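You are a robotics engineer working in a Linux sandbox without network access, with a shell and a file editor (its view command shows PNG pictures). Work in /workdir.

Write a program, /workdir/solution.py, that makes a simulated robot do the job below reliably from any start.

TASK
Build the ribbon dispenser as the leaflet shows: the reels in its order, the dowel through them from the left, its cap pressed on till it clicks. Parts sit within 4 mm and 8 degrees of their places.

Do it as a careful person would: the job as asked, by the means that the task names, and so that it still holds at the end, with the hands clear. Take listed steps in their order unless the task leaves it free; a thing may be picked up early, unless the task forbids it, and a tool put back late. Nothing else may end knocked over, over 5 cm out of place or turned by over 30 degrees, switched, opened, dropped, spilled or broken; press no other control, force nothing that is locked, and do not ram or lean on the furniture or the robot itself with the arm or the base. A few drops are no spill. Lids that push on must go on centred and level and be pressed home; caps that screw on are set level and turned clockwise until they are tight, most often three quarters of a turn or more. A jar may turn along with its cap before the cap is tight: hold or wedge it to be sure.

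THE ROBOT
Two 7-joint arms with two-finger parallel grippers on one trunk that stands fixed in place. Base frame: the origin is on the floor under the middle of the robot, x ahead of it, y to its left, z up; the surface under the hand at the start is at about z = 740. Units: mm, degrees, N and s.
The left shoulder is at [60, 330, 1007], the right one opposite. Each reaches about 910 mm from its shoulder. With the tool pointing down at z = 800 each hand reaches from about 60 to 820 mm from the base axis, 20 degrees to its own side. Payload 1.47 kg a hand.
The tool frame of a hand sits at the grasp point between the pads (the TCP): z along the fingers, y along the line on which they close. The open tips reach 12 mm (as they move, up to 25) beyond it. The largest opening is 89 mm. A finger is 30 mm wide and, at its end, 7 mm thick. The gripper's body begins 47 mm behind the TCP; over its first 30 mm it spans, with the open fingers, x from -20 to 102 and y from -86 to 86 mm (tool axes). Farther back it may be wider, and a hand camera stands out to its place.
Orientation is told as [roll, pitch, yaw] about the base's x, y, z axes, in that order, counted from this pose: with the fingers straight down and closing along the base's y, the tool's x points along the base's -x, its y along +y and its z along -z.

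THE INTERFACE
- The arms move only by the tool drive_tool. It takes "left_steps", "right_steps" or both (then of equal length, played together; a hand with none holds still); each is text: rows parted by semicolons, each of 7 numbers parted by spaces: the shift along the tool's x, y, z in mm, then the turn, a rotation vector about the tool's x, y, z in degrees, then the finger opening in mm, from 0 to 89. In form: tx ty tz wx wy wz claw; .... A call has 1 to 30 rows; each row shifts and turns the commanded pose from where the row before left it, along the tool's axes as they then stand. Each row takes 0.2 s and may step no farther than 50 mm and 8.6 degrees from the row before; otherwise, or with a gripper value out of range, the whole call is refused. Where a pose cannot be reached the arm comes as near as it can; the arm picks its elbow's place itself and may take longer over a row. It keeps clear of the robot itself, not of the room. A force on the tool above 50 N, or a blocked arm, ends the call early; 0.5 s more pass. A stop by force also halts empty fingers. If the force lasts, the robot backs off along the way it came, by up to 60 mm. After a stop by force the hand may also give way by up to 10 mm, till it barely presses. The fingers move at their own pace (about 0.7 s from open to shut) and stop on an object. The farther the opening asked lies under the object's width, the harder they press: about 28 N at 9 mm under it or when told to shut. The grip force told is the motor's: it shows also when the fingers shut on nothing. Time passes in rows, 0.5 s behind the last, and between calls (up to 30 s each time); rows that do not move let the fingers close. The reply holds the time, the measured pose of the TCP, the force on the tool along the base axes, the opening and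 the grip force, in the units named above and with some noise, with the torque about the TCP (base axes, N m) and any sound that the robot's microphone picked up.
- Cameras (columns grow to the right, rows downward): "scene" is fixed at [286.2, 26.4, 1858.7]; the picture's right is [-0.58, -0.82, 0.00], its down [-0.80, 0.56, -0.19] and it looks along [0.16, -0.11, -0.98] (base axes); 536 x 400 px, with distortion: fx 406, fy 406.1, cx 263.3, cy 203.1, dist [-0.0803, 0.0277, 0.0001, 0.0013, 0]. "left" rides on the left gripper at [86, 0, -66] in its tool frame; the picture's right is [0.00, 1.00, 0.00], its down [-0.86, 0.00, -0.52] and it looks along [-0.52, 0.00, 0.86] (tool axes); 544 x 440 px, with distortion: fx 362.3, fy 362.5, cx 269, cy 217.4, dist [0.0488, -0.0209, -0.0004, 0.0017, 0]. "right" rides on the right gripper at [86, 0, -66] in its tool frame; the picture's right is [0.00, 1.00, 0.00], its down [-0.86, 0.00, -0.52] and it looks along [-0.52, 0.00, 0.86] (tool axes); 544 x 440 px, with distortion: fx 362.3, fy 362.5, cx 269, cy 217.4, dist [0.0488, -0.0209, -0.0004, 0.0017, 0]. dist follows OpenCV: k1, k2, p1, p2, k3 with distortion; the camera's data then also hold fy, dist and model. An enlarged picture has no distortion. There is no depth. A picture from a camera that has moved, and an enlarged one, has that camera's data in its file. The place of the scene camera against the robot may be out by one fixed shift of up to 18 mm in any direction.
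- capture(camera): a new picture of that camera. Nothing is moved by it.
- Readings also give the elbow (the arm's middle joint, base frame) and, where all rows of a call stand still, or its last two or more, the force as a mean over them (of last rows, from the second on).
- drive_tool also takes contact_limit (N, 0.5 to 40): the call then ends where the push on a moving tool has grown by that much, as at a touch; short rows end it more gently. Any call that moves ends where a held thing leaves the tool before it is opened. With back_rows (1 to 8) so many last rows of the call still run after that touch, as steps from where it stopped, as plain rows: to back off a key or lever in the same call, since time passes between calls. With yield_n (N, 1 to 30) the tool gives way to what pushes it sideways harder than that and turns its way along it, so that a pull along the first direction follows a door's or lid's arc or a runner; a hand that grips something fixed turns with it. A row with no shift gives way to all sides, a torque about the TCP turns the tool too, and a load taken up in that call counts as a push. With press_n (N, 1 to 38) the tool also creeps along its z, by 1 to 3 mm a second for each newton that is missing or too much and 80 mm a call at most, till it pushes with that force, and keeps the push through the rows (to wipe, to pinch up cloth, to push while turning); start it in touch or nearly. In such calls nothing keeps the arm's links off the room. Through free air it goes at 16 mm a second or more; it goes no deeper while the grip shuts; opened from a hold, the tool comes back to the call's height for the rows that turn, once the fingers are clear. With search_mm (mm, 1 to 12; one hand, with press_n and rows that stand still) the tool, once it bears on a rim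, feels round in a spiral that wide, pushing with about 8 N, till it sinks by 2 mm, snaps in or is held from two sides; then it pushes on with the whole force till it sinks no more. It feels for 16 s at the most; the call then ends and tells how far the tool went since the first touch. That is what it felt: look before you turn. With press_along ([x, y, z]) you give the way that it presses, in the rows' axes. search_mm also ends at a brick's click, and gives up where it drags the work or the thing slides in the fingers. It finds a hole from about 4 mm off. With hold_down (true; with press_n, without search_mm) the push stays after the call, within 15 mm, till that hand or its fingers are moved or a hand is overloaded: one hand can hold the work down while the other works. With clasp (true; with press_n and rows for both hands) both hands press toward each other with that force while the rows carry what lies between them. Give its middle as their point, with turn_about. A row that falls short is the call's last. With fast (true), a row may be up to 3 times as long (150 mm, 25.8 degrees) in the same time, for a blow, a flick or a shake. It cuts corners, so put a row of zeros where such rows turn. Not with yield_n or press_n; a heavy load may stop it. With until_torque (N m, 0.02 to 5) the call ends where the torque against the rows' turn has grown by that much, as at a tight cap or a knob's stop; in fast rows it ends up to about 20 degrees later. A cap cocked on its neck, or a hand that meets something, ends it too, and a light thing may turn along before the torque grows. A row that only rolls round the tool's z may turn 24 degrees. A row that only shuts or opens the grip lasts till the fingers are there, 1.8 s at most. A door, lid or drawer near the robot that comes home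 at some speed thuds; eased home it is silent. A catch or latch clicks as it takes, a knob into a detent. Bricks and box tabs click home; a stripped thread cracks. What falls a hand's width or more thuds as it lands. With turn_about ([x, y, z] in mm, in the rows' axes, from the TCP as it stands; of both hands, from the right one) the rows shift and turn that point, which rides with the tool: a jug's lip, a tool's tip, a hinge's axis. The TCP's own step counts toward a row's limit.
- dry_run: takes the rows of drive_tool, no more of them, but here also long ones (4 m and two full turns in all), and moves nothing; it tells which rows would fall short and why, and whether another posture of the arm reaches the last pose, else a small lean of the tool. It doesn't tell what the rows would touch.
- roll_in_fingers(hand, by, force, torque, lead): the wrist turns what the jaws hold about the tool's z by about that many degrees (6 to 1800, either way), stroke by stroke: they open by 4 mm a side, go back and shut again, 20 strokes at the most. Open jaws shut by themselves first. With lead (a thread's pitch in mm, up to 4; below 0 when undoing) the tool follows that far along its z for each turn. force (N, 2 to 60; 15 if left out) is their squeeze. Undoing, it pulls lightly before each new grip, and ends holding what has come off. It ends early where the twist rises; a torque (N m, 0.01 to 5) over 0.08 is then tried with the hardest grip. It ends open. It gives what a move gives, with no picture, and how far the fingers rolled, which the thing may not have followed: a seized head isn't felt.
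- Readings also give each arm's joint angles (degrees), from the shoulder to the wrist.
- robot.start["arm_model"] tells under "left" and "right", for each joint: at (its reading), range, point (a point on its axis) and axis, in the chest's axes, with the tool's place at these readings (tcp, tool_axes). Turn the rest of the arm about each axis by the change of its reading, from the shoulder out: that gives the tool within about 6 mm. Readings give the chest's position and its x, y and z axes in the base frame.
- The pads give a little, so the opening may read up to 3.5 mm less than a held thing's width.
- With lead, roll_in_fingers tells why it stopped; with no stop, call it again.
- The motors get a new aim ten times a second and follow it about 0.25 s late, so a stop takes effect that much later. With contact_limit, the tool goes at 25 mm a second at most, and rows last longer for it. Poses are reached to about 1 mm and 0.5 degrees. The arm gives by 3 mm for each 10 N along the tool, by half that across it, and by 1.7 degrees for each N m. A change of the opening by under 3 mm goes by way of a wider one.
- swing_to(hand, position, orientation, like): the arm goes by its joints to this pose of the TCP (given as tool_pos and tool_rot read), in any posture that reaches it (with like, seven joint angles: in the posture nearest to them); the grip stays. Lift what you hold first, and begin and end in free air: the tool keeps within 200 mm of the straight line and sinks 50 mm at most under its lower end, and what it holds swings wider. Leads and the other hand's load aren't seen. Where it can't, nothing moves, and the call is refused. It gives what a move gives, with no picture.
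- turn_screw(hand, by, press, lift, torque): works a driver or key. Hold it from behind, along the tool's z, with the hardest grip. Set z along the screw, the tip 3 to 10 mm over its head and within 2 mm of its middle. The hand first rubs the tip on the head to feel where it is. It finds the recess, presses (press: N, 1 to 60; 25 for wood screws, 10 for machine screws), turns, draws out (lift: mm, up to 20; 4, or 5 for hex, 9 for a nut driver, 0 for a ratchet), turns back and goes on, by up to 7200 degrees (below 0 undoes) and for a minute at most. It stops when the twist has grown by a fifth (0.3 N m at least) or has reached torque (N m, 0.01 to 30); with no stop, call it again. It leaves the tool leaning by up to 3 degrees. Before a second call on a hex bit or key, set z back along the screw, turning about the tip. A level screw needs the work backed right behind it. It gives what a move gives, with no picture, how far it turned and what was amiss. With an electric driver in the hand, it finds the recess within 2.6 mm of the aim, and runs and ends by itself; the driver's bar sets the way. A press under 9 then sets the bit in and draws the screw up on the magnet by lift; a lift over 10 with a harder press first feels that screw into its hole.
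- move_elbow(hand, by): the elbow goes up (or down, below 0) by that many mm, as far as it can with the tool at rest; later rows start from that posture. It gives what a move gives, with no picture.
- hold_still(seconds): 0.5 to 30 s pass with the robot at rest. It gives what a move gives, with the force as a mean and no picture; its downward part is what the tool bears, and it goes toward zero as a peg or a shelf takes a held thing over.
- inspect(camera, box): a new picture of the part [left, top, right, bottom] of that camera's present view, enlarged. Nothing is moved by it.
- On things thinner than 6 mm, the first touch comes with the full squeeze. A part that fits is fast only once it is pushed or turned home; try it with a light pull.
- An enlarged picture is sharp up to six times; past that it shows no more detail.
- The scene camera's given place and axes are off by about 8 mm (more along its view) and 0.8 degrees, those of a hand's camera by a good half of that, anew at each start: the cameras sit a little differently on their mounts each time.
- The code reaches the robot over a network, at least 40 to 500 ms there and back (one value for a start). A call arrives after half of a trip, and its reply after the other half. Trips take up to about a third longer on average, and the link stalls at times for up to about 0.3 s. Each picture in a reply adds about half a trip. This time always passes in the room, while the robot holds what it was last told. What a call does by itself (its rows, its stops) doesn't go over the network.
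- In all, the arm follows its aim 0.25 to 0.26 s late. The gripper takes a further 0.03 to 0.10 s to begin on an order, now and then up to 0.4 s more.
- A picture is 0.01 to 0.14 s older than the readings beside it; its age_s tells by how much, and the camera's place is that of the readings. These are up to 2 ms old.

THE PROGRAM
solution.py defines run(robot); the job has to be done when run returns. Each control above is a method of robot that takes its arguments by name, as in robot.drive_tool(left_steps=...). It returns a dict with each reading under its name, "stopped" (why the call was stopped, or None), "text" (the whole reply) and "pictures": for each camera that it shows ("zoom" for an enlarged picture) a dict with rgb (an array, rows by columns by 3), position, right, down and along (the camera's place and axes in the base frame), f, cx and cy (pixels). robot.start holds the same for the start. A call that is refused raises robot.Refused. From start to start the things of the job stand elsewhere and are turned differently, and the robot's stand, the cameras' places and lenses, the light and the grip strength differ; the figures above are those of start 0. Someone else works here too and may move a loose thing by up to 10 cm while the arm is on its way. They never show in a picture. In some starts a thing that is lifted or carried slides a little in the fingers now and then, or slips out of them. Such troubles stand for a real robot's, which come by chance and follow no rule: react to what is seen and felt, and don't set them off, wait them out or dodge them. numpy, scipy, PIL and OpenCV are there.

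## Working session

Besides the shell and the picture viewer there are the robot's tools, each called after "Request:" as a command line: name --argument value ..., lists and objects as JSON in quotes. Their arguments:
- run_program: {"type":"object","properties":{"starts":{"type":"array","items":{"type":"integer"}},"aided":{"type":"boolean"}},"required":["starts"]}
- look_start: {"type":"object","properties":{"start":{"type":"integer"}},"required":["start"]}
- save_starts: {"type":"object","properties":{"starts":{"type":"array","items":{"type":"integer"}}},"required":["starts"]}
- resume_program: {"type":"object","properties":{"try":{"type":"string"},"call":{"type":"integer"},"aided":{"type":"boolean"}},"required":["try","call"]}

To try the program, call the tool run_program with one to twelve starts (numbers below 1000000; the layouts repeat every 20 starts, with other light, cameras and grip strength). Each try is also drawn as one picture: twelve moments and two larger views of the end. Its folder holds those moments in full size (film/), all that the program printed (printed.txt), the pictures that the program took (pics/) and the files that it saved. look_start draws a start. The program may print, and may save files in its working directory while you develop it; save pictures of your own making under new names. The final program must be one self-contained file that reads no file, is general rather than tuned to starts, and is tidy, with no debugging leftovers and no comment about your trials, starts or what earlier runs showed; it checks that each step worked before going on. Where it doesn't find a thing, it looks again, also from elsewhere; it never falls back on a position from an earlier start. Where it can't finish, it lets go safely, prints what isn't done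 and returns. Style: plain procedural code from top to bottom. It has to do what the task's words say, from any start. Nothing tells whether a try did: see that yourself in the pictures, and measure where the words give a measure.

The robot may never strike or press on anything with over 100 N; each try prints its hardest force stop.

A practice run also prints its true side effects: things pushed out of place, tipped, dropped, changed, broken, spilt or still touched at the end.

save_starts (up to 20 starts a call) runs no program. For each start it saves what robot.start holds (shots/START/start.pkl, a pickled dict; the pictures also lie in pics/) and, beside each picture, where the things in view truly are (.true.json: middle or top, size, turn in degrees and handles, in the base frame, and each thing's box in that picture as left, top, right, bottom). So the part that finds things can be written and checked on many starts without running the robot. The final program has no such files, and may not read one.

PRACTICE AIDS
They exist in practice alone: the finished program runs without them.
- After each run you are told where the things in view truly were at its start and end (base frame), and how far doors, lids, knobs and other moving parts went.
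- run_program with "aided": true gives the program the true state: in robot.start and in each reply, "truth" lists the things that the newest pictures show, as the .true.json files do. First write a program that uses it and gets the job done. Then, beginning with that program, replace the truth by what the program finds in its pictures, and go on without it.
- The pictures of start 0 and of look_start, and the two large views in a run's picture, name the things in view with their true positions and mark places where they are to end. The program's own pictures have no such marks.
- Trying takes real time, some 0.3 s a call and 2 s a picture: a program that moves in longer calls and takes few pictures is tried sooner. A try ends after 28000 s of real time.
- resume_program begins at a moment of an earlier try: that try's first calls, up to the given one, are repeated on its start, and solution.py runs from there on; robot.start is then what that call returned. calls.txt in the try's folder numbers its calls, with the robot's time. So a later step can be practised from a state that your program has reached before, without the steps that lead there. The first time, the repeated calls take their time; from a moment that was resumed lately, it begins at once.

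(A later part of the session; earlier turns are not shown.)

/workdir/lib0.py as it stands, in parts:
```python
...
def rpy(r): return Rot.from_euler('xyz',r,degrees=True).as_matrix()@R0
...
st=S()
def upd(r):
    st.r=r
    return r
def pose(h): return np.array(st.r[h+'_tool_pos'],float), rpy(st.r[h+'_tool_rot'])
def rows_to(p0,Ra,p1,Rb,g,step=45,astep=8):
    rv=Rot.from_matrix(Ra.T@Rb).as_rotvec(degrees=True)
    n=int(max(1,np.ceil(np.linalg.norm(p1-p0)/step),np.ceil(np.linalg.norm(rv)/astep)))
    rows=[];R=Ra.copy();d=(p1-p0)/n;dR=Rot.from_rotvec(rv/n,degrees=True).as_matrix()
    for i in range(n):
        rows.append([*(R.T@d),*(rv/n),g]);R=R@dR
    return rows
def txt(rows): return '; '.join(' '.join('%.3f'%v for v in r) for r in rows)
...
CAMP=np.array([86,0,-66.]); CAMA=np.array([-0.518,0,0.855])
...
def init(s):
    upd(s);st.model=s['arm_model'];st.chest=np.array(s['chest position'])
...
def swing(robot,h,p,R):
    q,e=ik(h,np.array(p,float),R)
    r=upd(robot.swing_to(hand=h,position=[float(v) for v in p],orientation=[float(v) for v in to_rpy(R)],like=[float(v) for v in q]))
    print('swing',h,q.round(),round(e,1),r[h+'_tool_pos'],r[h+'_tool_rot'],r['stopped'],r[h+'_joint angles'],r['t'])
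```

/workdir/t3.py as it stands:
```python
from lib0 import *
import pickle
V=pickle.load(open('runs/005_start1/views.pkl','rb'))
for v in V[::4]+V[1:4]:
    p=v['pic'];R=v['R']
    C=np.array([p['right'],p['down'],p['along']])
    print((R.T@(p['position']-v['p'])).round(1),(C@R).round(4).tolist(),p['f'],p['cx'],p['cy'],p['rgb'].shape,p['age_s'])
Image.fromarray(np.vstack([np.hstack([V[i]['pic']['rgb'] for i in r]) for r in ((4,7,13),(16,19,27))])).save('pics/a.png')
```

View /workdir/pics/a.png

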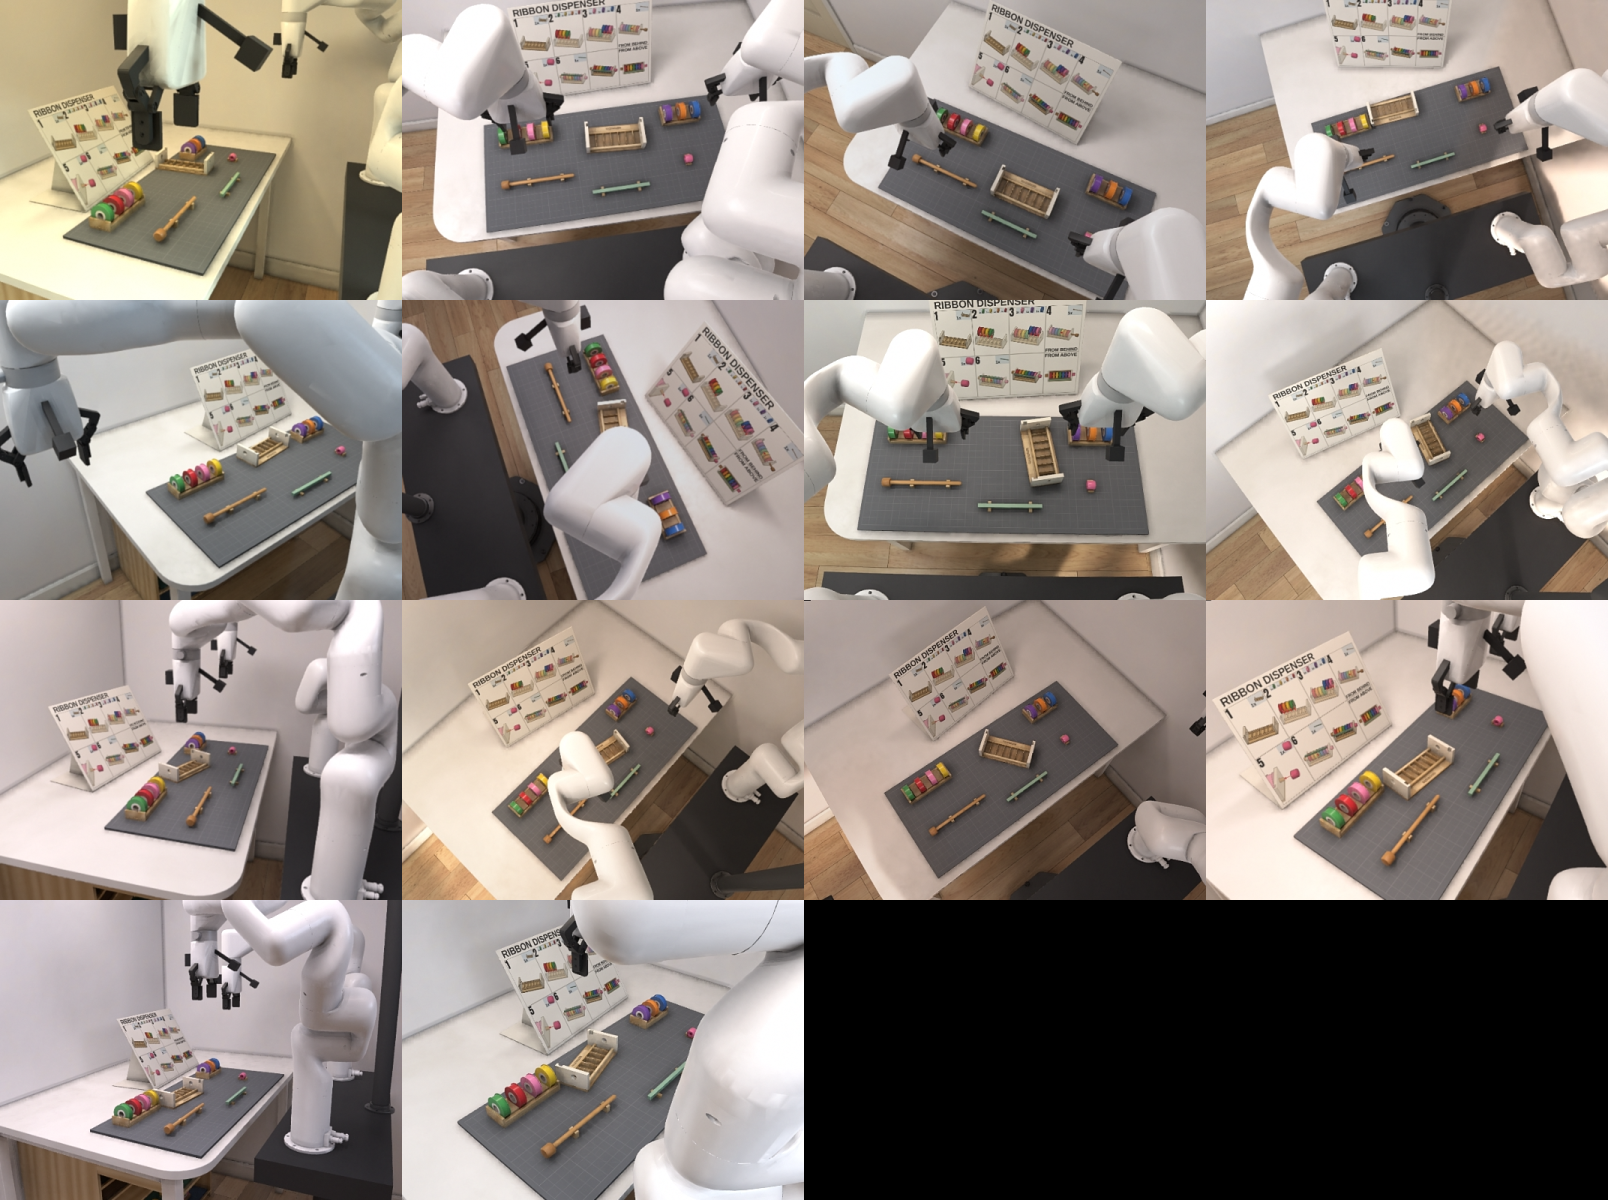

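```bash
cd /workdir; sed -i "s/V\[i\]\['pic'\]\['rgb'\] for/V[i]['pic']['rgb'][:440,:544] for/" t3.py; rm pics/a.png; python3 t3.py | tail -1
```

```text
[ 85.8  -0.1 -66.2] [[0.0007, 1.0, -0.001], [-0.8554, 0.0001, -0.518], [-0.518, 0.0011, 0.8554]] 729.3 266.5 175.7 (442, 544, 3) 0.021
```

View /workdir/pics/a.png

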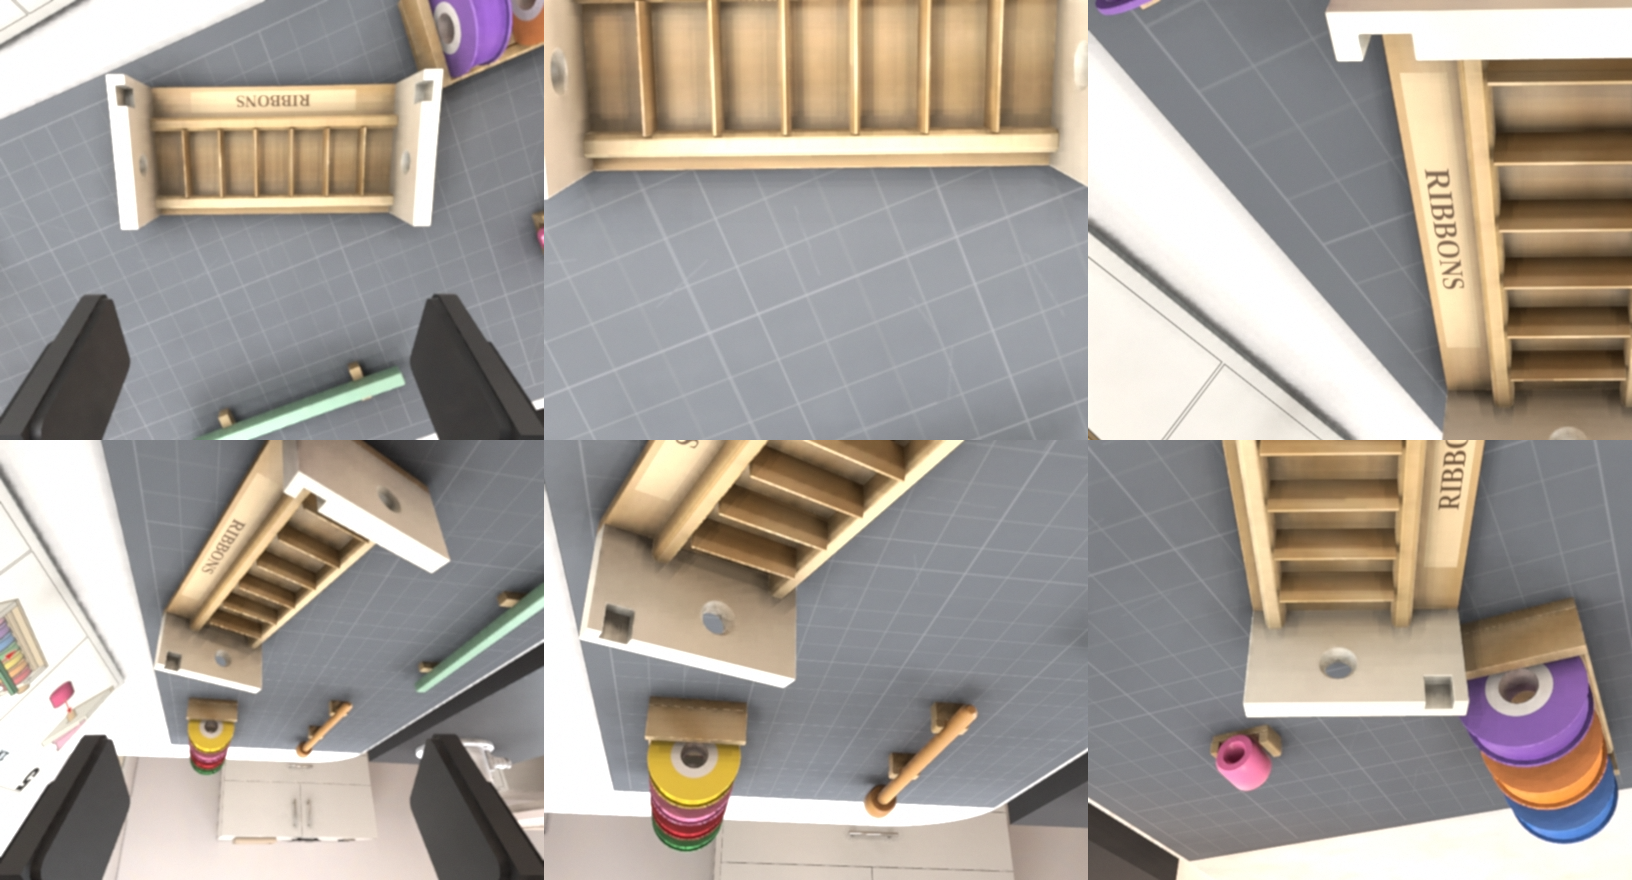

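```bash
cd /workdir; cat > cam0.py <<'E'
from lib0 import *
from scipy.optimize import least_squares
def mkview(v,use_tool=False):
    p=v['pic']
    C=np.array([p['right'],p['down'],p['along']]).T; U,_,Vt=np.linalg.svd(C);C=U@Vt
    pos=np.array(p['position'])
    if use_tool:
        C=v['R']@np.array([[0,1,0],[-0.8558,0,-0.5173],[-0.5173,0,0.8558]]).T;pos=v['p']+v['R']@[86.3,0,-66.1]
    K=np.array([[p['f'],0,p['cx']],[0,p.get('fy',p['f']),p['cy']],[0,0,1]])
    rgb=p['rgb']
    if 'dist' in p: rgb=cv2.undistort(rgb,K,np.array(p['dist']))
    return dict(rgb=rgb,K=K,C0=C,pos0=pos,C=C,pos=pos)
def setoff(w,o):
    w['C']=w['C0']@cv2.Rodrigues(np.radians(np.array(o[3:6],float)))[0];w['pos']=w['pos0']+w['C0']@o[:3]
def proj(w,P):
    q=(np.asarray(P,float)-w['pos'])@w['C']@w['K'].T
    return q[...,:2]/q[...,2:]
def rays(w,uv):
    uv=np.asarray(uv,float)
    return np.concatenate([uv,np.ones(uv.shape[:-1]+(1,))],-1)@np.linalg.inv(w['K']).T@w['C'].T
def back(w,uv,z):
    d=rays(w,uv);return w['pos']+d*((z-w['pos'][2])/d[...,2:])
def warp(w,o,a,b,na,nb):
    P=np.array(o)+np.arange(na)[None,:,None]*np.array(a)+np.arange(nb)[:,None,None]*np.array(b)
    uv=proj(w,P).astype(np.float32)
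    return cv2.remap(w['rgb'],uv[...,0],uv[...,1],cv2.INTER_CUBIC)
def ridges(w):
    g=w['rgb'].astype(np.float32); L=np.log(g.mean(2)+5)
    s=1.2*w['K'][0,0]/362*0.8+0.3
    G=cv2.GaussianBlur(L,(0,0),s)
    gy,gx=np.gradient(G);gxy,gxx=np.gradient(gx);gyy=np.gradient(gy,axis=0)
    lam=(gxx+gyy)/2-np.sqrt(((gxx-gyy)/2)**2+gxy**2)
    th=0.5*np.arctan2(2*gxy,gxx-gyy)+np.pi/2;nx,ny=np.cos(th),np.sin(th)
    t=-(gx*nx+gy*ny)/np.minimum(lam,-1e-6)
    k=np.ones((int(8*s)|1,)*2,np.uint8)
    rng=cv2.dilate(G,k)-cv2.erode(G,k)
    sat=(g.max(2)-g.min(2))/(g.max(2)+1)
    ok=(lam*s*s<-0.004)&(np.abs(t*nx)<=.5)&(np.abs(t*ny)<=.5)&(rng<0.25)&(sat<0.2)&(g.mean(2)>60)&(g.mean(2)<200)
    v,u=np.nonzero(ok)
    uv=np.c_[u+(t*nx)[ok],v+(t*ny)[ok]]
    return uv,np.c_[-ny[ok],nx[ok]]
E
cat > t4.py <<'E'
from cam0 import *
import pickle
V=pickle.load(open('runs/005_start1/views.pkl','rb'))
for i in (0,4,8,32):
    w=mkview(V[i]);uv,t=ridges(w)
    P=back(w,uv,748);T=back(w,uv+t,748)-P;T/=np.linalg.norm(T,axis=1)[:,None]
    ok=(abs(P[:,0]-391)<170)&(abs(P[:,1]+12)<380)
    for ax in (0,1):
        m=ok&(abs(T[:,ax])<0.2);ps=np.arange(12,30,0.02)
        a=np.array([np.exp(2j*np.pi*P[m,ax]/p).mean() for p in ps]);k=np.abs(a).argmax()
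        print(i,ax,m.sum(),ps[k].round(2),abs(a[k]).round(2))
E
python3 t4.py
```

```text
0 0 3205 20.06 0.98
0 1 2792 20.04 0.97
4 0 3564 20.04 0.98
4 1 3397 20.04 0.95
8 0 3926 20.02 0.97
8 1 2995 20.02 0.96
32 0 2999 20.06 0.97
32 1 2690 20.02 0.95
```

```bash
cd /workdir; cat > t5.py <<'E'
from cam0 import *
import pickle,sys
V=pickle.load(open('runs/005_start1/views.pkl','rb'))
for use_tool in (False,True):
    W=[mkview(v,use_tool) for v in V[::4]]
    for w in W:
        uv,t=ridges(w);P=back(w,uv,748);T=back(w,uv+t,748)-P;T/=np.linalg.norm(T,axis=1)[:,None]
        ok=(abs(P[:,0]-391)<170)&(abs(P[:,1]+12)<380)&(np.linalg.norm(P-w['pos'],axis=1)<400)&(rays(w,uv)[:,2]<0)&(abs(T[:,:2]).min(1)<0.2)
        w['uv']=uv[ok][::3];w['ax']=abs(T[ok][::3,:2]).argmin(1)
    def res(x,Ws=W):
        out=[]
        for w in Ws:
            setoff(w,x[:6]);P=back(w,w['uv'],x[9])[:,:2]-[391,-12]
            c,s=np.cos(np.radians(x[8])),np.sin(np.radians(x[8]))
            Q=P@np.array([[c,-s],[s,c]])-x[6:8]
            out.append((Q[np.arange(len(Q)),w['ax']]+10)%20-10)
        return np.concatenate(out)
    x=np.r_[np.zeros(9),748]
    r=res(x);ax=np.concatenate([w['ax'] for w in W])
    for a in (0,1): x[6+a]=np.angle(np.exp(2j*np.pi*r[ax==a]/20).mean())/2/np.pi*20
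    for fs in (2,.3): x=least_squares(res,x,loss='cauchy',f_scale=fs).x
    print(x.round(2),np.median(abs(res(x))).round(3))
    for w in W:
        r=res(x,[w]);print('   ',[np.median(r[w['ax']==a]).round(2) for a in (0,1)],np.median(abs(r)).round(2))
    if not use_tool: np.save('off1.npy',x)
E
python3 t5.py
```

```text
[ 5.8000e-01  4.0000e-02  3.8000e-01  5.0000e-02 -1.4000e-01  2.2000e-01
 -8.5000e-01 -8.0000e-02 -1.0000e-01  7.4792e+02] 0.184
    [np.float64(-0.13), np.float64(-0.01)] 0.2
    [np.float64(0.02), np.float64(0.16)] 0.16
    [np.float64(0.12), np.float64(-0.22)] 0.19
    [np.float64(-0.23), np.float64(0.01)] 0.22
    [np.float64(0.02), np.float64(0.16)] 0.21
    [np.float64(-0.03), np.float64(-0.07)] 0.18
    [np.float64(-0.12), np.float64(0.03)] 0.19
    [np.float64(0.06), np.float64(-0.02)] 0.16
    [np.float64(0.1), np.float64(-0.07)] 0.17
[ 4.7000e-01  1.0000e-01  1.2000e-01  9.0000e-02 -1.2000e-01  2.3000e-01
 -3.9000e-01  1.7000e-01 -1.0000e-01  7.4799e+02] 0.187
    [np.float64(0.37), np.float64(0.09)] 0.28
    [np.float64(0.04), np.float64(-0.09)] 0.15
    [np.float64(-0.19), np.float64(0.22)] 0.25
    [np.float64(0.01), np.float64(-0.05)] 0.14
    [np.float64(-0.02), np.float64(-0.06)] 0.21
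    [np.float64(-0.02), np.float64(0.07)] 0.18
    [np.float64(0.01), np.float64(-0.09)] 0.16
    [np.float64(-0.04), np.float64(-0.02)] 0.15
    [np.float64(-0.06), np.float64(-0.07)] 0.16
```

```bash
cd /workdir; cat > t6.py <<'E'
from cam0 import *
import pickle,sys
V=pickle.load(open('runs/005_start1/views.pkl','rb'));x=np.load('off1.npy')
W=[mkview(v) for v in V]
for w in W:setoff(w,x)
yaw=np.radians(68.2);o=np.array([474,-91,748.]);U=np.array([np.cos(yaw),np.sin(yaw),0]);Vv=np.array([-U[1],U[0],0]);Z=np.array([0,0,1.])
def panel(w,p0,a,b,ra,rb,k):
    im=warp(w,p0+a*ra[0]+b*rb[1],a/k,-b/k,int((ra[1]-ra[0])*k),int((rb[1]-rb[0])*k)).copy()
    for t in range(int(np.ceil(ra[0]/5)*5),ra[1],5):
        X=int((t-ra[0])*k);cv2.line(im,(X,0),(X,10 if t%10 else 18),(255,0,0),1)
        if t%10==0:
            cv2.putText(im,str(t),(X-10,30),0,.4,(255,0,0))
            for s in range(int(np.ceil(rb[0]/10)*10),rb[1],10): cv2.circle(im,(X,int((rb[1]-s)*k)),1,(255,0,0),-1)
    for t in range(int(np.ceil(rb[0]/5)*5),rb[1],5):
        Y=int((rb[1]-t)*k);cv2.line(im,(0,Y),(8,Y),(255,0,0),1)
        if t%10==0: cv2.putText(im,str(t),(10,Y+4),0,.4,(255,0,0))
    return im
if __name__=='__main__':
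    a=panel(W[4],o+52*Z,U,Vv,(-100,100),(-50,50),4)
    b=panel(W[4],o+16*Z,U,Vv,(-100,100),(-50,50),4)
    c=panel(W[27],o-79*U,Vv,Z,(-50,50),(-4,62),8)
    d=panel(W[19],o+79*U,Vv,Z,(-50,50),(-4,62),8)
    Image.fromarray(np.vstack([np.hstack([a,b]),np.hstack([c,d])])).save('pics/a.png')
E
rm pics/a.png; python3 t6.py
```

```text
(no output)
```

View /workdir/pics/a.png

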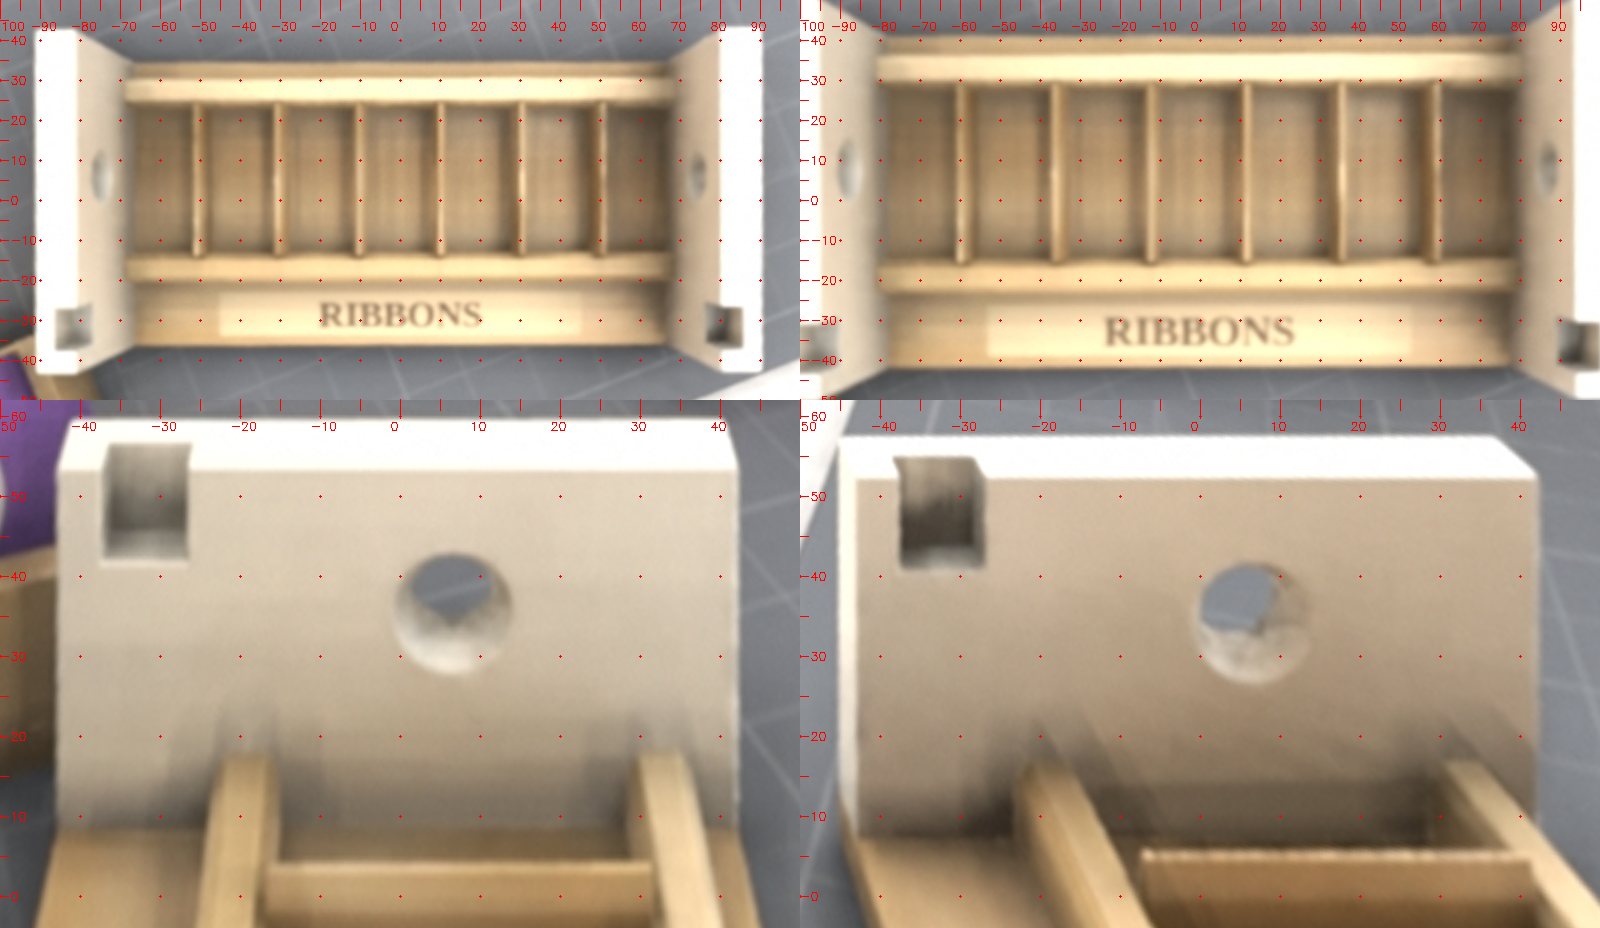

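```bash
cd /workdir; cat >> lib0.py <<'E'
st.cmd={}
def cgo(robot,h,p,R,g,settle=1,step=45,**k):
    p=np.array(p,float)
    p0,Ra=st.cmd.get(h) or pose(h)
    rows=rows_to(p0,Ra,p,R,g,step=step)+[[0,0,0,0,0,0,g]]*settle
    while rows:
        r=upd(robot.drive_tool(**{h+'_steps':txt(rows[:30])},**k));rows=rows[30:]
        if r['stopped']: break
    st.cmd[h]=pose(h) if r['stopped'] else (p,R)
    pm,Rm=pose(h)
    print(h,r['t'],p.round(1),'err',(pm-p).round(1),Rot.from_matrix(Rm@R.T).as_rotvec(degrees=True).round(1),'F',r[h+'_wrist_force'],r[h+'_moment'],'gap',r[h+'_finger_gap'],r[h+'_finger_force'],r['stopped'] or '',[l for l in r['text'].split('\n') if not l.startswith(('left','right','chest','t:'))] or '')
    return r
def cswing(robot,h,p,R):
    swing(robot,h,p,R);st.cmd[h]=(np.array(p,float),R)
def cview(robot,h,target,dist,R,g=89,up=0):
    p=np.array(target,float)-R@(CAMP+CAMA*dist+np.array([-0.855,0,-0.518])*up)
    cgo(robot,h,p,R,g,settle=2)
    return robot.capture(camera=h)
E
cat lib0.py > solution.py; cat >> solution.py <<'E'
import pickle
def run(robot):
    init(robot.start)
    out={}
    def keep(n,r,h):
        out[n]=dict(pic=list(r['pictures'].values())[0],p=pose(h)[0],R=pose(h)[1],h=h,st={k:v for k,v in st.r.items() if k!='pictures'})
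    cswing(robot,'left',[480,230,1000],rpy([0,0,180]))
    cswing(robot,'right',[480,-200,1020],rpy([0,0,90]))
    # fingers of the left hand seen by the right camera
    cgo(robot,'left',[480,150,900],rpy([0,0,-90]),89,3)
    for g in (89,56,24,10,0):
        cgo(robot,'left',[480,150,900],rpy([0,0,-90]),g,5)
        keep(f'side{g}',cview(robot,'right',[480,150,890],290,rpy([0,-40,90]),up=-60),'right')
        keep(f'zside{g}',robot.inspect(camera='right',box=[172,60,372,222]),'right')
        keep(f'own{g}',robot.capture(camera='left'),'left')
    cgo(robot,'left',[480,150,900],rpy([0,0,-180]),24,5)
    keep(f'face',robot.inspect(camera='right',box=[172,60,372,222]),'right')
    cgo(robot,'left',[480,300,950],rpy([0,0,-180]),89,2)
    cgo(robot,'right',[480,-150,950],rpy([0,0,90]),89,2)
    for i,(c,d,yaw,pitch) in enumerate((([496,212,765],200,180,25),([496,212,765],200,230,0),([651,160,781],190,110,-25),([651,230,781],200,180,20),([496,300,765],170,270,-10))):
        keep(f'L{i}',cview(robot,'left',c,d,rpy([0,pitch,yaw]),up=-40),'left')
        keep(f'zL{i}',robot.inspect(camera='left',box=[136,35,408,255]),'left')
    cgo(robot,'left',[480,300,950],rpy([0,0,-180]),89,2)
    for i,(c,d,yaw,pitch) in enumerate((([496,-252,764],170,180,25),([496,-252,764],170,270,-30),([651,-217,781],190,270,-30),([436,-32,761],200,180,25),([436,-32,761],200,120,0))):
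        keep(f'R{i}',cview(robot,'right',c,d,rpy([0,pitch,yaw]),up=-40),'right')
        keep(f'zR{i}',robot.inspect(camera='right',box=[182,60,362,206]),'right')
    pickle.dump(out,open('views.pkl','wb'))
    # stand: turn it half round
    c=np.array([540,-34,0.]);Ry=lambda a:Rot.from_euler('z',a,degrees=True).as_matrix()
    def at(a,z): return c+Ry(a)@[0,-85.5,z],Ry(a)@rpy([0,0,0])
    cgo(robot,'right',at(1,900)[0],rpy([0,0,180]),40,2)
    cgo(robot,'right',at(1,900)[0],rpy([0,0,270]),40,2)
    cgo(robot,'right',*at(1,880),40,2)
    cgo(robot,'right',*at(1,800),40,2,contact_limit=8)
    cgo(robot,'right',*at(1,800),0,2)
    cgo(robot,'right',*at(1,820),0,4)
    for a in (-30,-60,-90,-120,-150,-180): cgo(robot,'right',*at(a,820),0,0)
    cgo(robot,'right',*at(-180,820),0,3)
    robot.capture(camera='scene')
    cgo(robot,'right',*at(-180,797),0,2,contact_limit=4)
    cgo(robot,'right',*st.cmd['right'],40,2)
    cgo(robot,'right',*at(-180,900),40,2)
E
```

```text
(no output)
```

Request:
run_program --starts '[8]'

```text
start 8: the program ran to its end; ended at 107 s after 80 calls; force stops 0; side effects: none; picture: runs/006_start8/film.png
truly, at the start (base frame, mm): ribbon stand middle [540.0, -34.0, 774.0], turned 91.0 degrees; red satin reel middle [651.0, 261.0, 781.0], turned -176.0 degrees; orange satin reel middle [651.0, -261.0, 781.0], turned -176.0 degrees; yellow satin reel middle [651.0, 171.0, 781.0], turned -176.0 degrees; green satin reel middle [651.0, 306.0, 781.0], turned -176.0 degrees; blue satin reel middle [651.0, -306.0, 781.0], turned -176.0 degrees; purple satin reel middle [651.0, -216.0, 781.0], turned -176.0 degrees; pink satin reel middle [651.0, 216.0, 781.0], turned -176.0 degrees; long dowel middle [496.0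, 212.0, 765.0], turned -86.0 degrees; guide bar middle [436.0, -31.0, 761.0], turned -90.0 degrees; dowel cap middle [496.0, -252.0, 764.0], turned -90.0 degrees; grey project board middle [541.0, -11.0, 757.0], turned -90.0 degrees; leaflet middle [881.0, 76.0, 873.0], turned -97.0 degrees
truly, at the end (base frame, mm): ribbon stand middle [541.0, -34.0, 774.0], turned -90.0 degrees; red satin reel middle [651.0, 261.0, 781.0], turned -176.0 degrees; orange satin reel middle [651.0, -261.0, 781.0], turned -176.0 degrees; yellow satin reel middle [651.0, 171.0, 781.0], turned -176.0 degrees; green satin reel middle [651.0, 306.0, 781.0], turned -176.0 degrees; blue satin reel middle [651.0, -306.0, 781.0], turned -176.0 degrees; purple satin reel middle [651.0, -216.0, 781.0], turned -176.0 degrees; pink satin reel middle [651.0, 216.0, 781.0], turned -176.0 degrees; long dowel middle [496.0, 212.0, 765.0], turned -86.0 degrees; guide bar middle [436.0, -31.0, 761.0], turned -90.0 degrees; dowel cap middle [496.0, -252.0, 764.0], turned -90.0 degrees; grey project board middle [541.0, -11.0, 757.0], turned -90.0 degrees; leaflet middle [881.0, 76.0, 873.0], turned -97.0 degrees
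1 0.3] F [-0.1, -0.4, -0.2] [0.02, 0.01, -0.02] gap 88.9 0.1  
right 74.5 [427.7 -17.6 886.7] err [ 0.3 -0.4 -0. ] [ 0.1  0.  -0.2] F [-0.2, 0.4, -1.0] [0.01, -0.02, -0.03] gap 88.9 0.0  
right 77.7 [ 541.5 -119.5  900. ] err [-0.2 -0.9  0.2] [ 0.2  0.3 -0.1] F [-0.2, -0.7, -0.5] [0.01, -0.03, -0.02] gap 40.2 0.1  
right 81.1 [ 541.5 -119.5  900. ] err [-0.4 -0.4 -0.1] [-0.1  0.2 -0. ] F [0.1, -0.1, -0.5] [-0.02, 0.04, -0.05] gap 40.2 0.1  
right 84.4 [ 541.5 -119.5  880. ] err [ 0.6 -0.  -0.6] [-0.   0.2  0.1] F [0.1, 0.0, 1.3] [0.02, 0.03, -0.02] gap 40.2 0.1  
right 88.6 [ 541.5 -119.5  800. ] err [-0.3 -0.3 -1.3] [-0.   0.2  0. ] F [0.8, 0.7, -0.4] [-0.01, 0.01, 0.01] gap 40.2 0.0  
right 90.2 [ 541.5 -119.5  800. ] err [-0.2 -0.5 -1.2] [-0.   0.2  0. ] F [0.3, -1.0, 1.0] [-0.03, -0.01, 0.0] gap 9.9 28.4  
right 91.7 [ 541.5 -119.5  820. ] err [-0.1 -0.2 -0.6] [-0.2  0.2  0. ] F [-0.7, -0.1, -1.7] [-0.13, 0.01, -0.02] gap 9.9 27.6  
right 93.1 [ 497.2 -108.   820. ] err [-0.9 -0.6 -1. ] [-0.   0.4  0. ] F [0.0, 1.0, -0.8] [-0.16, 0.03, 0.0] gap 9.9 28.0  
right 94.5 [466.  -76.8 820. ] err [-0.7 -0.  -0.1] [ 0.1 -0.2  0.1] F [-0.2, 0.5, -2.4] [-0.1, 0.12, -0.01] gap 9.9 27.9  
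right 96.0 [454.5 -34.  820. ] err [-0.3  0.  -0.3] [0.  0.  0.2] F [-0.2, -0.6, -1.7] [0.01, 0.1, 0.0] gap 9.9 28.0  
right 97.6 [466.    8.7 820. ] err [-0.9  0.1  0.5] [ 0.  -0.1  0.2] F [-0.1, 0.1, -2.7] [0.08, 0.1, 0.03] gap 9.9 27.6  
right 99.2 [497.2  40.  820. ] err [ 0.6 -0.3 -0.1] [ 0.2 -0.2  0.1] F [0.9, -0.6, -1.4] [0.1, 0.08, -0.01] gap 9.9 27.7  
right 100.6 [540.   51.5 820. ] err [ 0.4 -0.1 -0.7] [-0.2  0.1  0.2] F [-0.1, -0.2, -1.1] [0.12, -0.03, -0.02] gap 9.9 28.0  
right 102.0 [540.   51.5 820. ] err [ 0.9 -0.6 -0.1] [0.1 0.1 0.2] F [0.5, 0.9, -1.4] [0.11, 0.02, -0.01] gap 9.9 28.1  
right 103.9 [540.   51.5 797. ] err [0.9 0.5 2.2] [-0.2 -0.   0.1] F [0.5, 0.6, 0.1] [-0.06, -0.06, -0.02] gap 9.9 28.1 stopped in row 3 (right hand): the force on the tool changed by as much as was asked; the commanded pose now lies on the row's line, as far along as the tool got ["stopped in row 3 (right hand): the force on the tool changed by as much as was asked; the commanded pose now lies on the row's line, as far along as the tool got"]
right 105.3 [540.9  52.  799.2] err [0. 0. 0.] [0. 0. 0.] F [0.1, -0.4, -1.1] [0.01, -0.01, -0.01] gap 40.1 0.1  
right 106.8 [540.   51.5 900. ] err [-1.  -0.3  0.9] [-0.2 -0.   0.1] F [0.0, -0.3, 0.3] [-0.01, -0.01, -0.02] gap 40.1 0.1
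```

```bash
cd /workdir; cut -c1-110 runs/006_start8/printed.txt | sed -n 3,16p; cat > t7.py <<'E'
from cam0 import *
from t6 import panel
import pickle,sys
V=pickle.load(open('runs/006_start8/views.pkl','rb'))
def calib(W,cx,cy):
    for w in W:
        uv,t=ridges(w);P=back(w,uv,748);T=back(w,uv+t,748)-P;T/=np.linalg.norm(T,axis=1)[:,None]
        ok=(abs(P[:,0]-cx)<170)&(abs(P[:,1]-cy)<380)&(np.linalg.norm(P-w['pos'],axis=1)<400)&(rays(w,uv)[:,2]<0)&(abs(T[:,:2]).min(1)<0.2)
        w['uv']=uv[ok][::3];w['ax']=abs(T[ok][::3,:2]).argmin(1)
    def res(x,Ws=W):
        out=[]
        for w in Ws:
            setoff(w,x[:6]);P=back(w,w['uv'],748)[:,:2]-[cx,cy]
            c,s=np.cos(np.radians(x[8])),np.sin(np.radians(x[8]))
            Q=P@np.array([[c,-s],[s,c]])-x[6:8]
            out.append((Q[np.arange(len(Q)),w['ax']]+10)%20-10)
        return np.concatenate(out)
    x=np.zeros(9)
    r=res(x);ax=np.concatenate([w['ax'] for w in W])
    for a in (0,1): x[6+a]=np.angle(np.exp(2j*np.pi*r[ax==a]/20).mean())/2/np.pi*20
    for fs in (2,.3): x=least_squares(res,x,loss='cauchy',f_scale=fs).x
    print(x.round(2),np.median(abs(res(x))).round(3));return x
W={k:mkview(v) for k,v in V.items()}
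off={'left':calib([W[f'L{i}'] for i in range(5)],541,-11),'right':calib([W[f'R{i}'] for i in range(5)],541,-11)}
for k in W:setoff(W[k],off[V[k]['h']])
if __name__=='__main__':
    ims=[]
    for k in ('zside89','zside56','zside24','zside0','face'):
        s=V[k]['st'];p=np.array(s['left_tool_pos']);R=rpy(s['left_tool_rot']);print(k,s['left_finger_gap'])
        if k=='face': ims.append(panel(W[k],p+np.array([0,-12-7,0]),np.array([1.,0,0]),np.array([0,0,1.]),(-60,60),(-35,55),4.4))
        else: ims.append(panel(W[k],p+np.array([0,-15,0]),np.array([1.,0,0]),np.array([0,0,1.]),(-60,60),(-35,55),4.4))
    ims.append(cv2.resize(W['own24']['rgb'],ims[0].shape[1::-1]))
    Image.fromarray(np.vstack([np.hstack(ims[:3]),np.hstack(ims[3:])])).save('pics/a.png')
E
rm pics/a.png; python3 t7.py
```

```text
left 12.9 [480. 150. 900.] err [-0.3 -0.5  0.6] [ 0.1 -0.1 -0.1] F [-0.9, -0.2, -0.1] [0.0, -0.01, -0.04] gap 
left 14.7 [480. 150. 900.] err [-0.3 -0.5  0.6] [ 0.1 -0.1 -0.1] F [0.1, -0.3, 0.8] [0.02, 0.03, -0.04] gap 88
right 16.7 [ 480.     3.2 1044.9] err [ 0.1 -0.6  0.6] [0.  0.2 0.1] F [0.6, -0.5, -0.4] [0.01, -0.01, 0.0] ga
left 19.2 [480. 150. 900.] err [-0.2 -0.4  0.6] [ 0.1 -0.1 -0.1] F [0.5, -0.2, -0.6] [-0.01, 0.0, -0.02] gap 5
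right 20.3 [ 480.     3.2 1044.9] err [ 0.1 -0.7  0.5] [0.  0.2 0. ] F [-0.7, 0.6, 0.8] [-0.03, -0.02, -0.02] 
left 22.9 [480. 150. 900.] err [-0.2 -0.4  0.6] [ 0.1 -0.1 -0.1] F [-0.6, -0.2, -0.7] [0.02, 0.0, -0.01] gap 2
right 24.0 [ 480.     3.2 1044.9] err [ 0.1 -0.7  0.5] [0.  0.2 0. ] F [-0.5, 0.7, -0.4] [-0.02, 0.01, 0.02] g
left 26.4 [480. 150. 900.] err [-0.2 -0.4  0.6] [ 0.1 -0.1 -0.1] F [-0.1, -0.6, -0.1] [0.0, 0.01, -0.01] gap 1
right 27.5 [ 480.     3.2 1044.9] err [ 0.1 -0.7  0.5] [0.  0.2 0. ] F [0.1, -0.2, 0.3] [0.02, -0.02, -0.01] g
left 29.9 [480. 150. 900.] err [-0.2 -0.4  0.6] [ 0.1 -0.1 -0.1] F [0.0, 1.5, 0.2] [0.0, -0.03, -0.01] gap 0.0
right 31.0 [ 480.     3.2 1044.9] err [ 0.1 -0.7  0.5] [0.  0.2 0. ] F [0.3, 0.3, 0.8] [-0.01, -0.01, -0.02] g
left 35.4 [480. 150. 900.] err [0.  0.2 0.5] [ 0.  -0.1 -0. ] F [1.0, 0.1, 1.2] [-0.01, 0.03, 0.0] gap 24.2 0.
left 37.2 [480. 300. 950.] err [-0.5 -0.5 -0.2] [ 0.  -0.2 -0. ] F [0.0, 0.2, 0.3] [-0.01, -0.02, 0.01] gap 88
right 39.3 [ 480. -150.  950.] err [ 0.1 -0.7  0.9] [-0.1  0.1 -0.1] F [-0.2, -0.4, 0.5] [-0.01, 0.0, -0.01] g
[-0.22 -0.3  -3.76  0.27  0.17  0.22 -0.22 -0.77 -0.03] 0.16
[-0.11  3.22 -3.18  0.15  0.18  0.28 -1.04 -0.16 -0.03] 0.118
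zside89 88.7
zside56 56.0
zside24 24.0
zside0 0.0
face 24.2
```

View /workdir/pics/a.png

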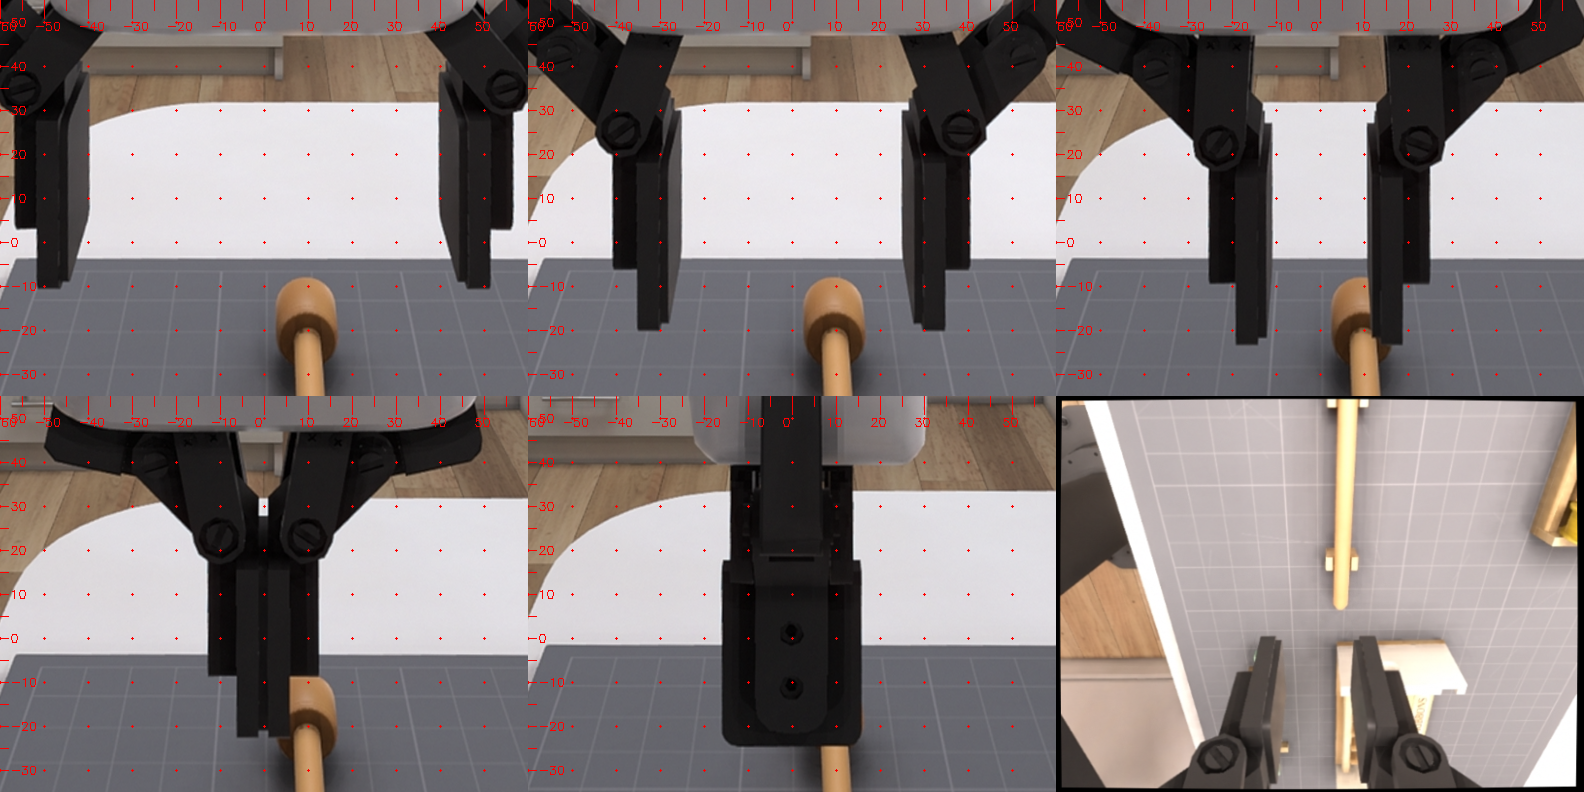

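```bash
cd /workdir; cat > t8.py <<'E'
from t7 import *
X,Y,Z=np.eye(3)
a=panel(W['L0'],np.array([496,212,765.]),-Y,X,(-120,120),(-22,22),6)
b=panel(W['zR0'],np.array([496,-252,764.]),-Y,X,(-30,30),(-22,22),8)
c=panel(W['zR1'],np.array([496,-241,764.]),X,Z,(-30,30),(-22,22),8)
d=panel(W['zL2'],np.array([651,162,781.]),-X,Z,(-40,40),(-27,32),6)[:352]
e=panel(W['zL3'],np.array([651,238,808.]),-Y,X,(-60,60),(-30,30),6)
f=panel(W['R3'],np.array([436,-31,766.]),-Y,X,(-90,90),(-45,45),4)
Image.fromarray(np.vstack([a,np.hstack([b,c,d]),np.hstack([e,f])])).save('pics/a.png')
E
rm pics/a.png; python3 t8.py
```

```text
[-0.22 -0.3  -3.76  0.27  0.17  0.22 -0.22 -0.77 -0.03] 0.16
[-0.11  3.22 -3.18  0.15  0.18  0.28 -1.04 -0.16 -0.03] 0.118
```

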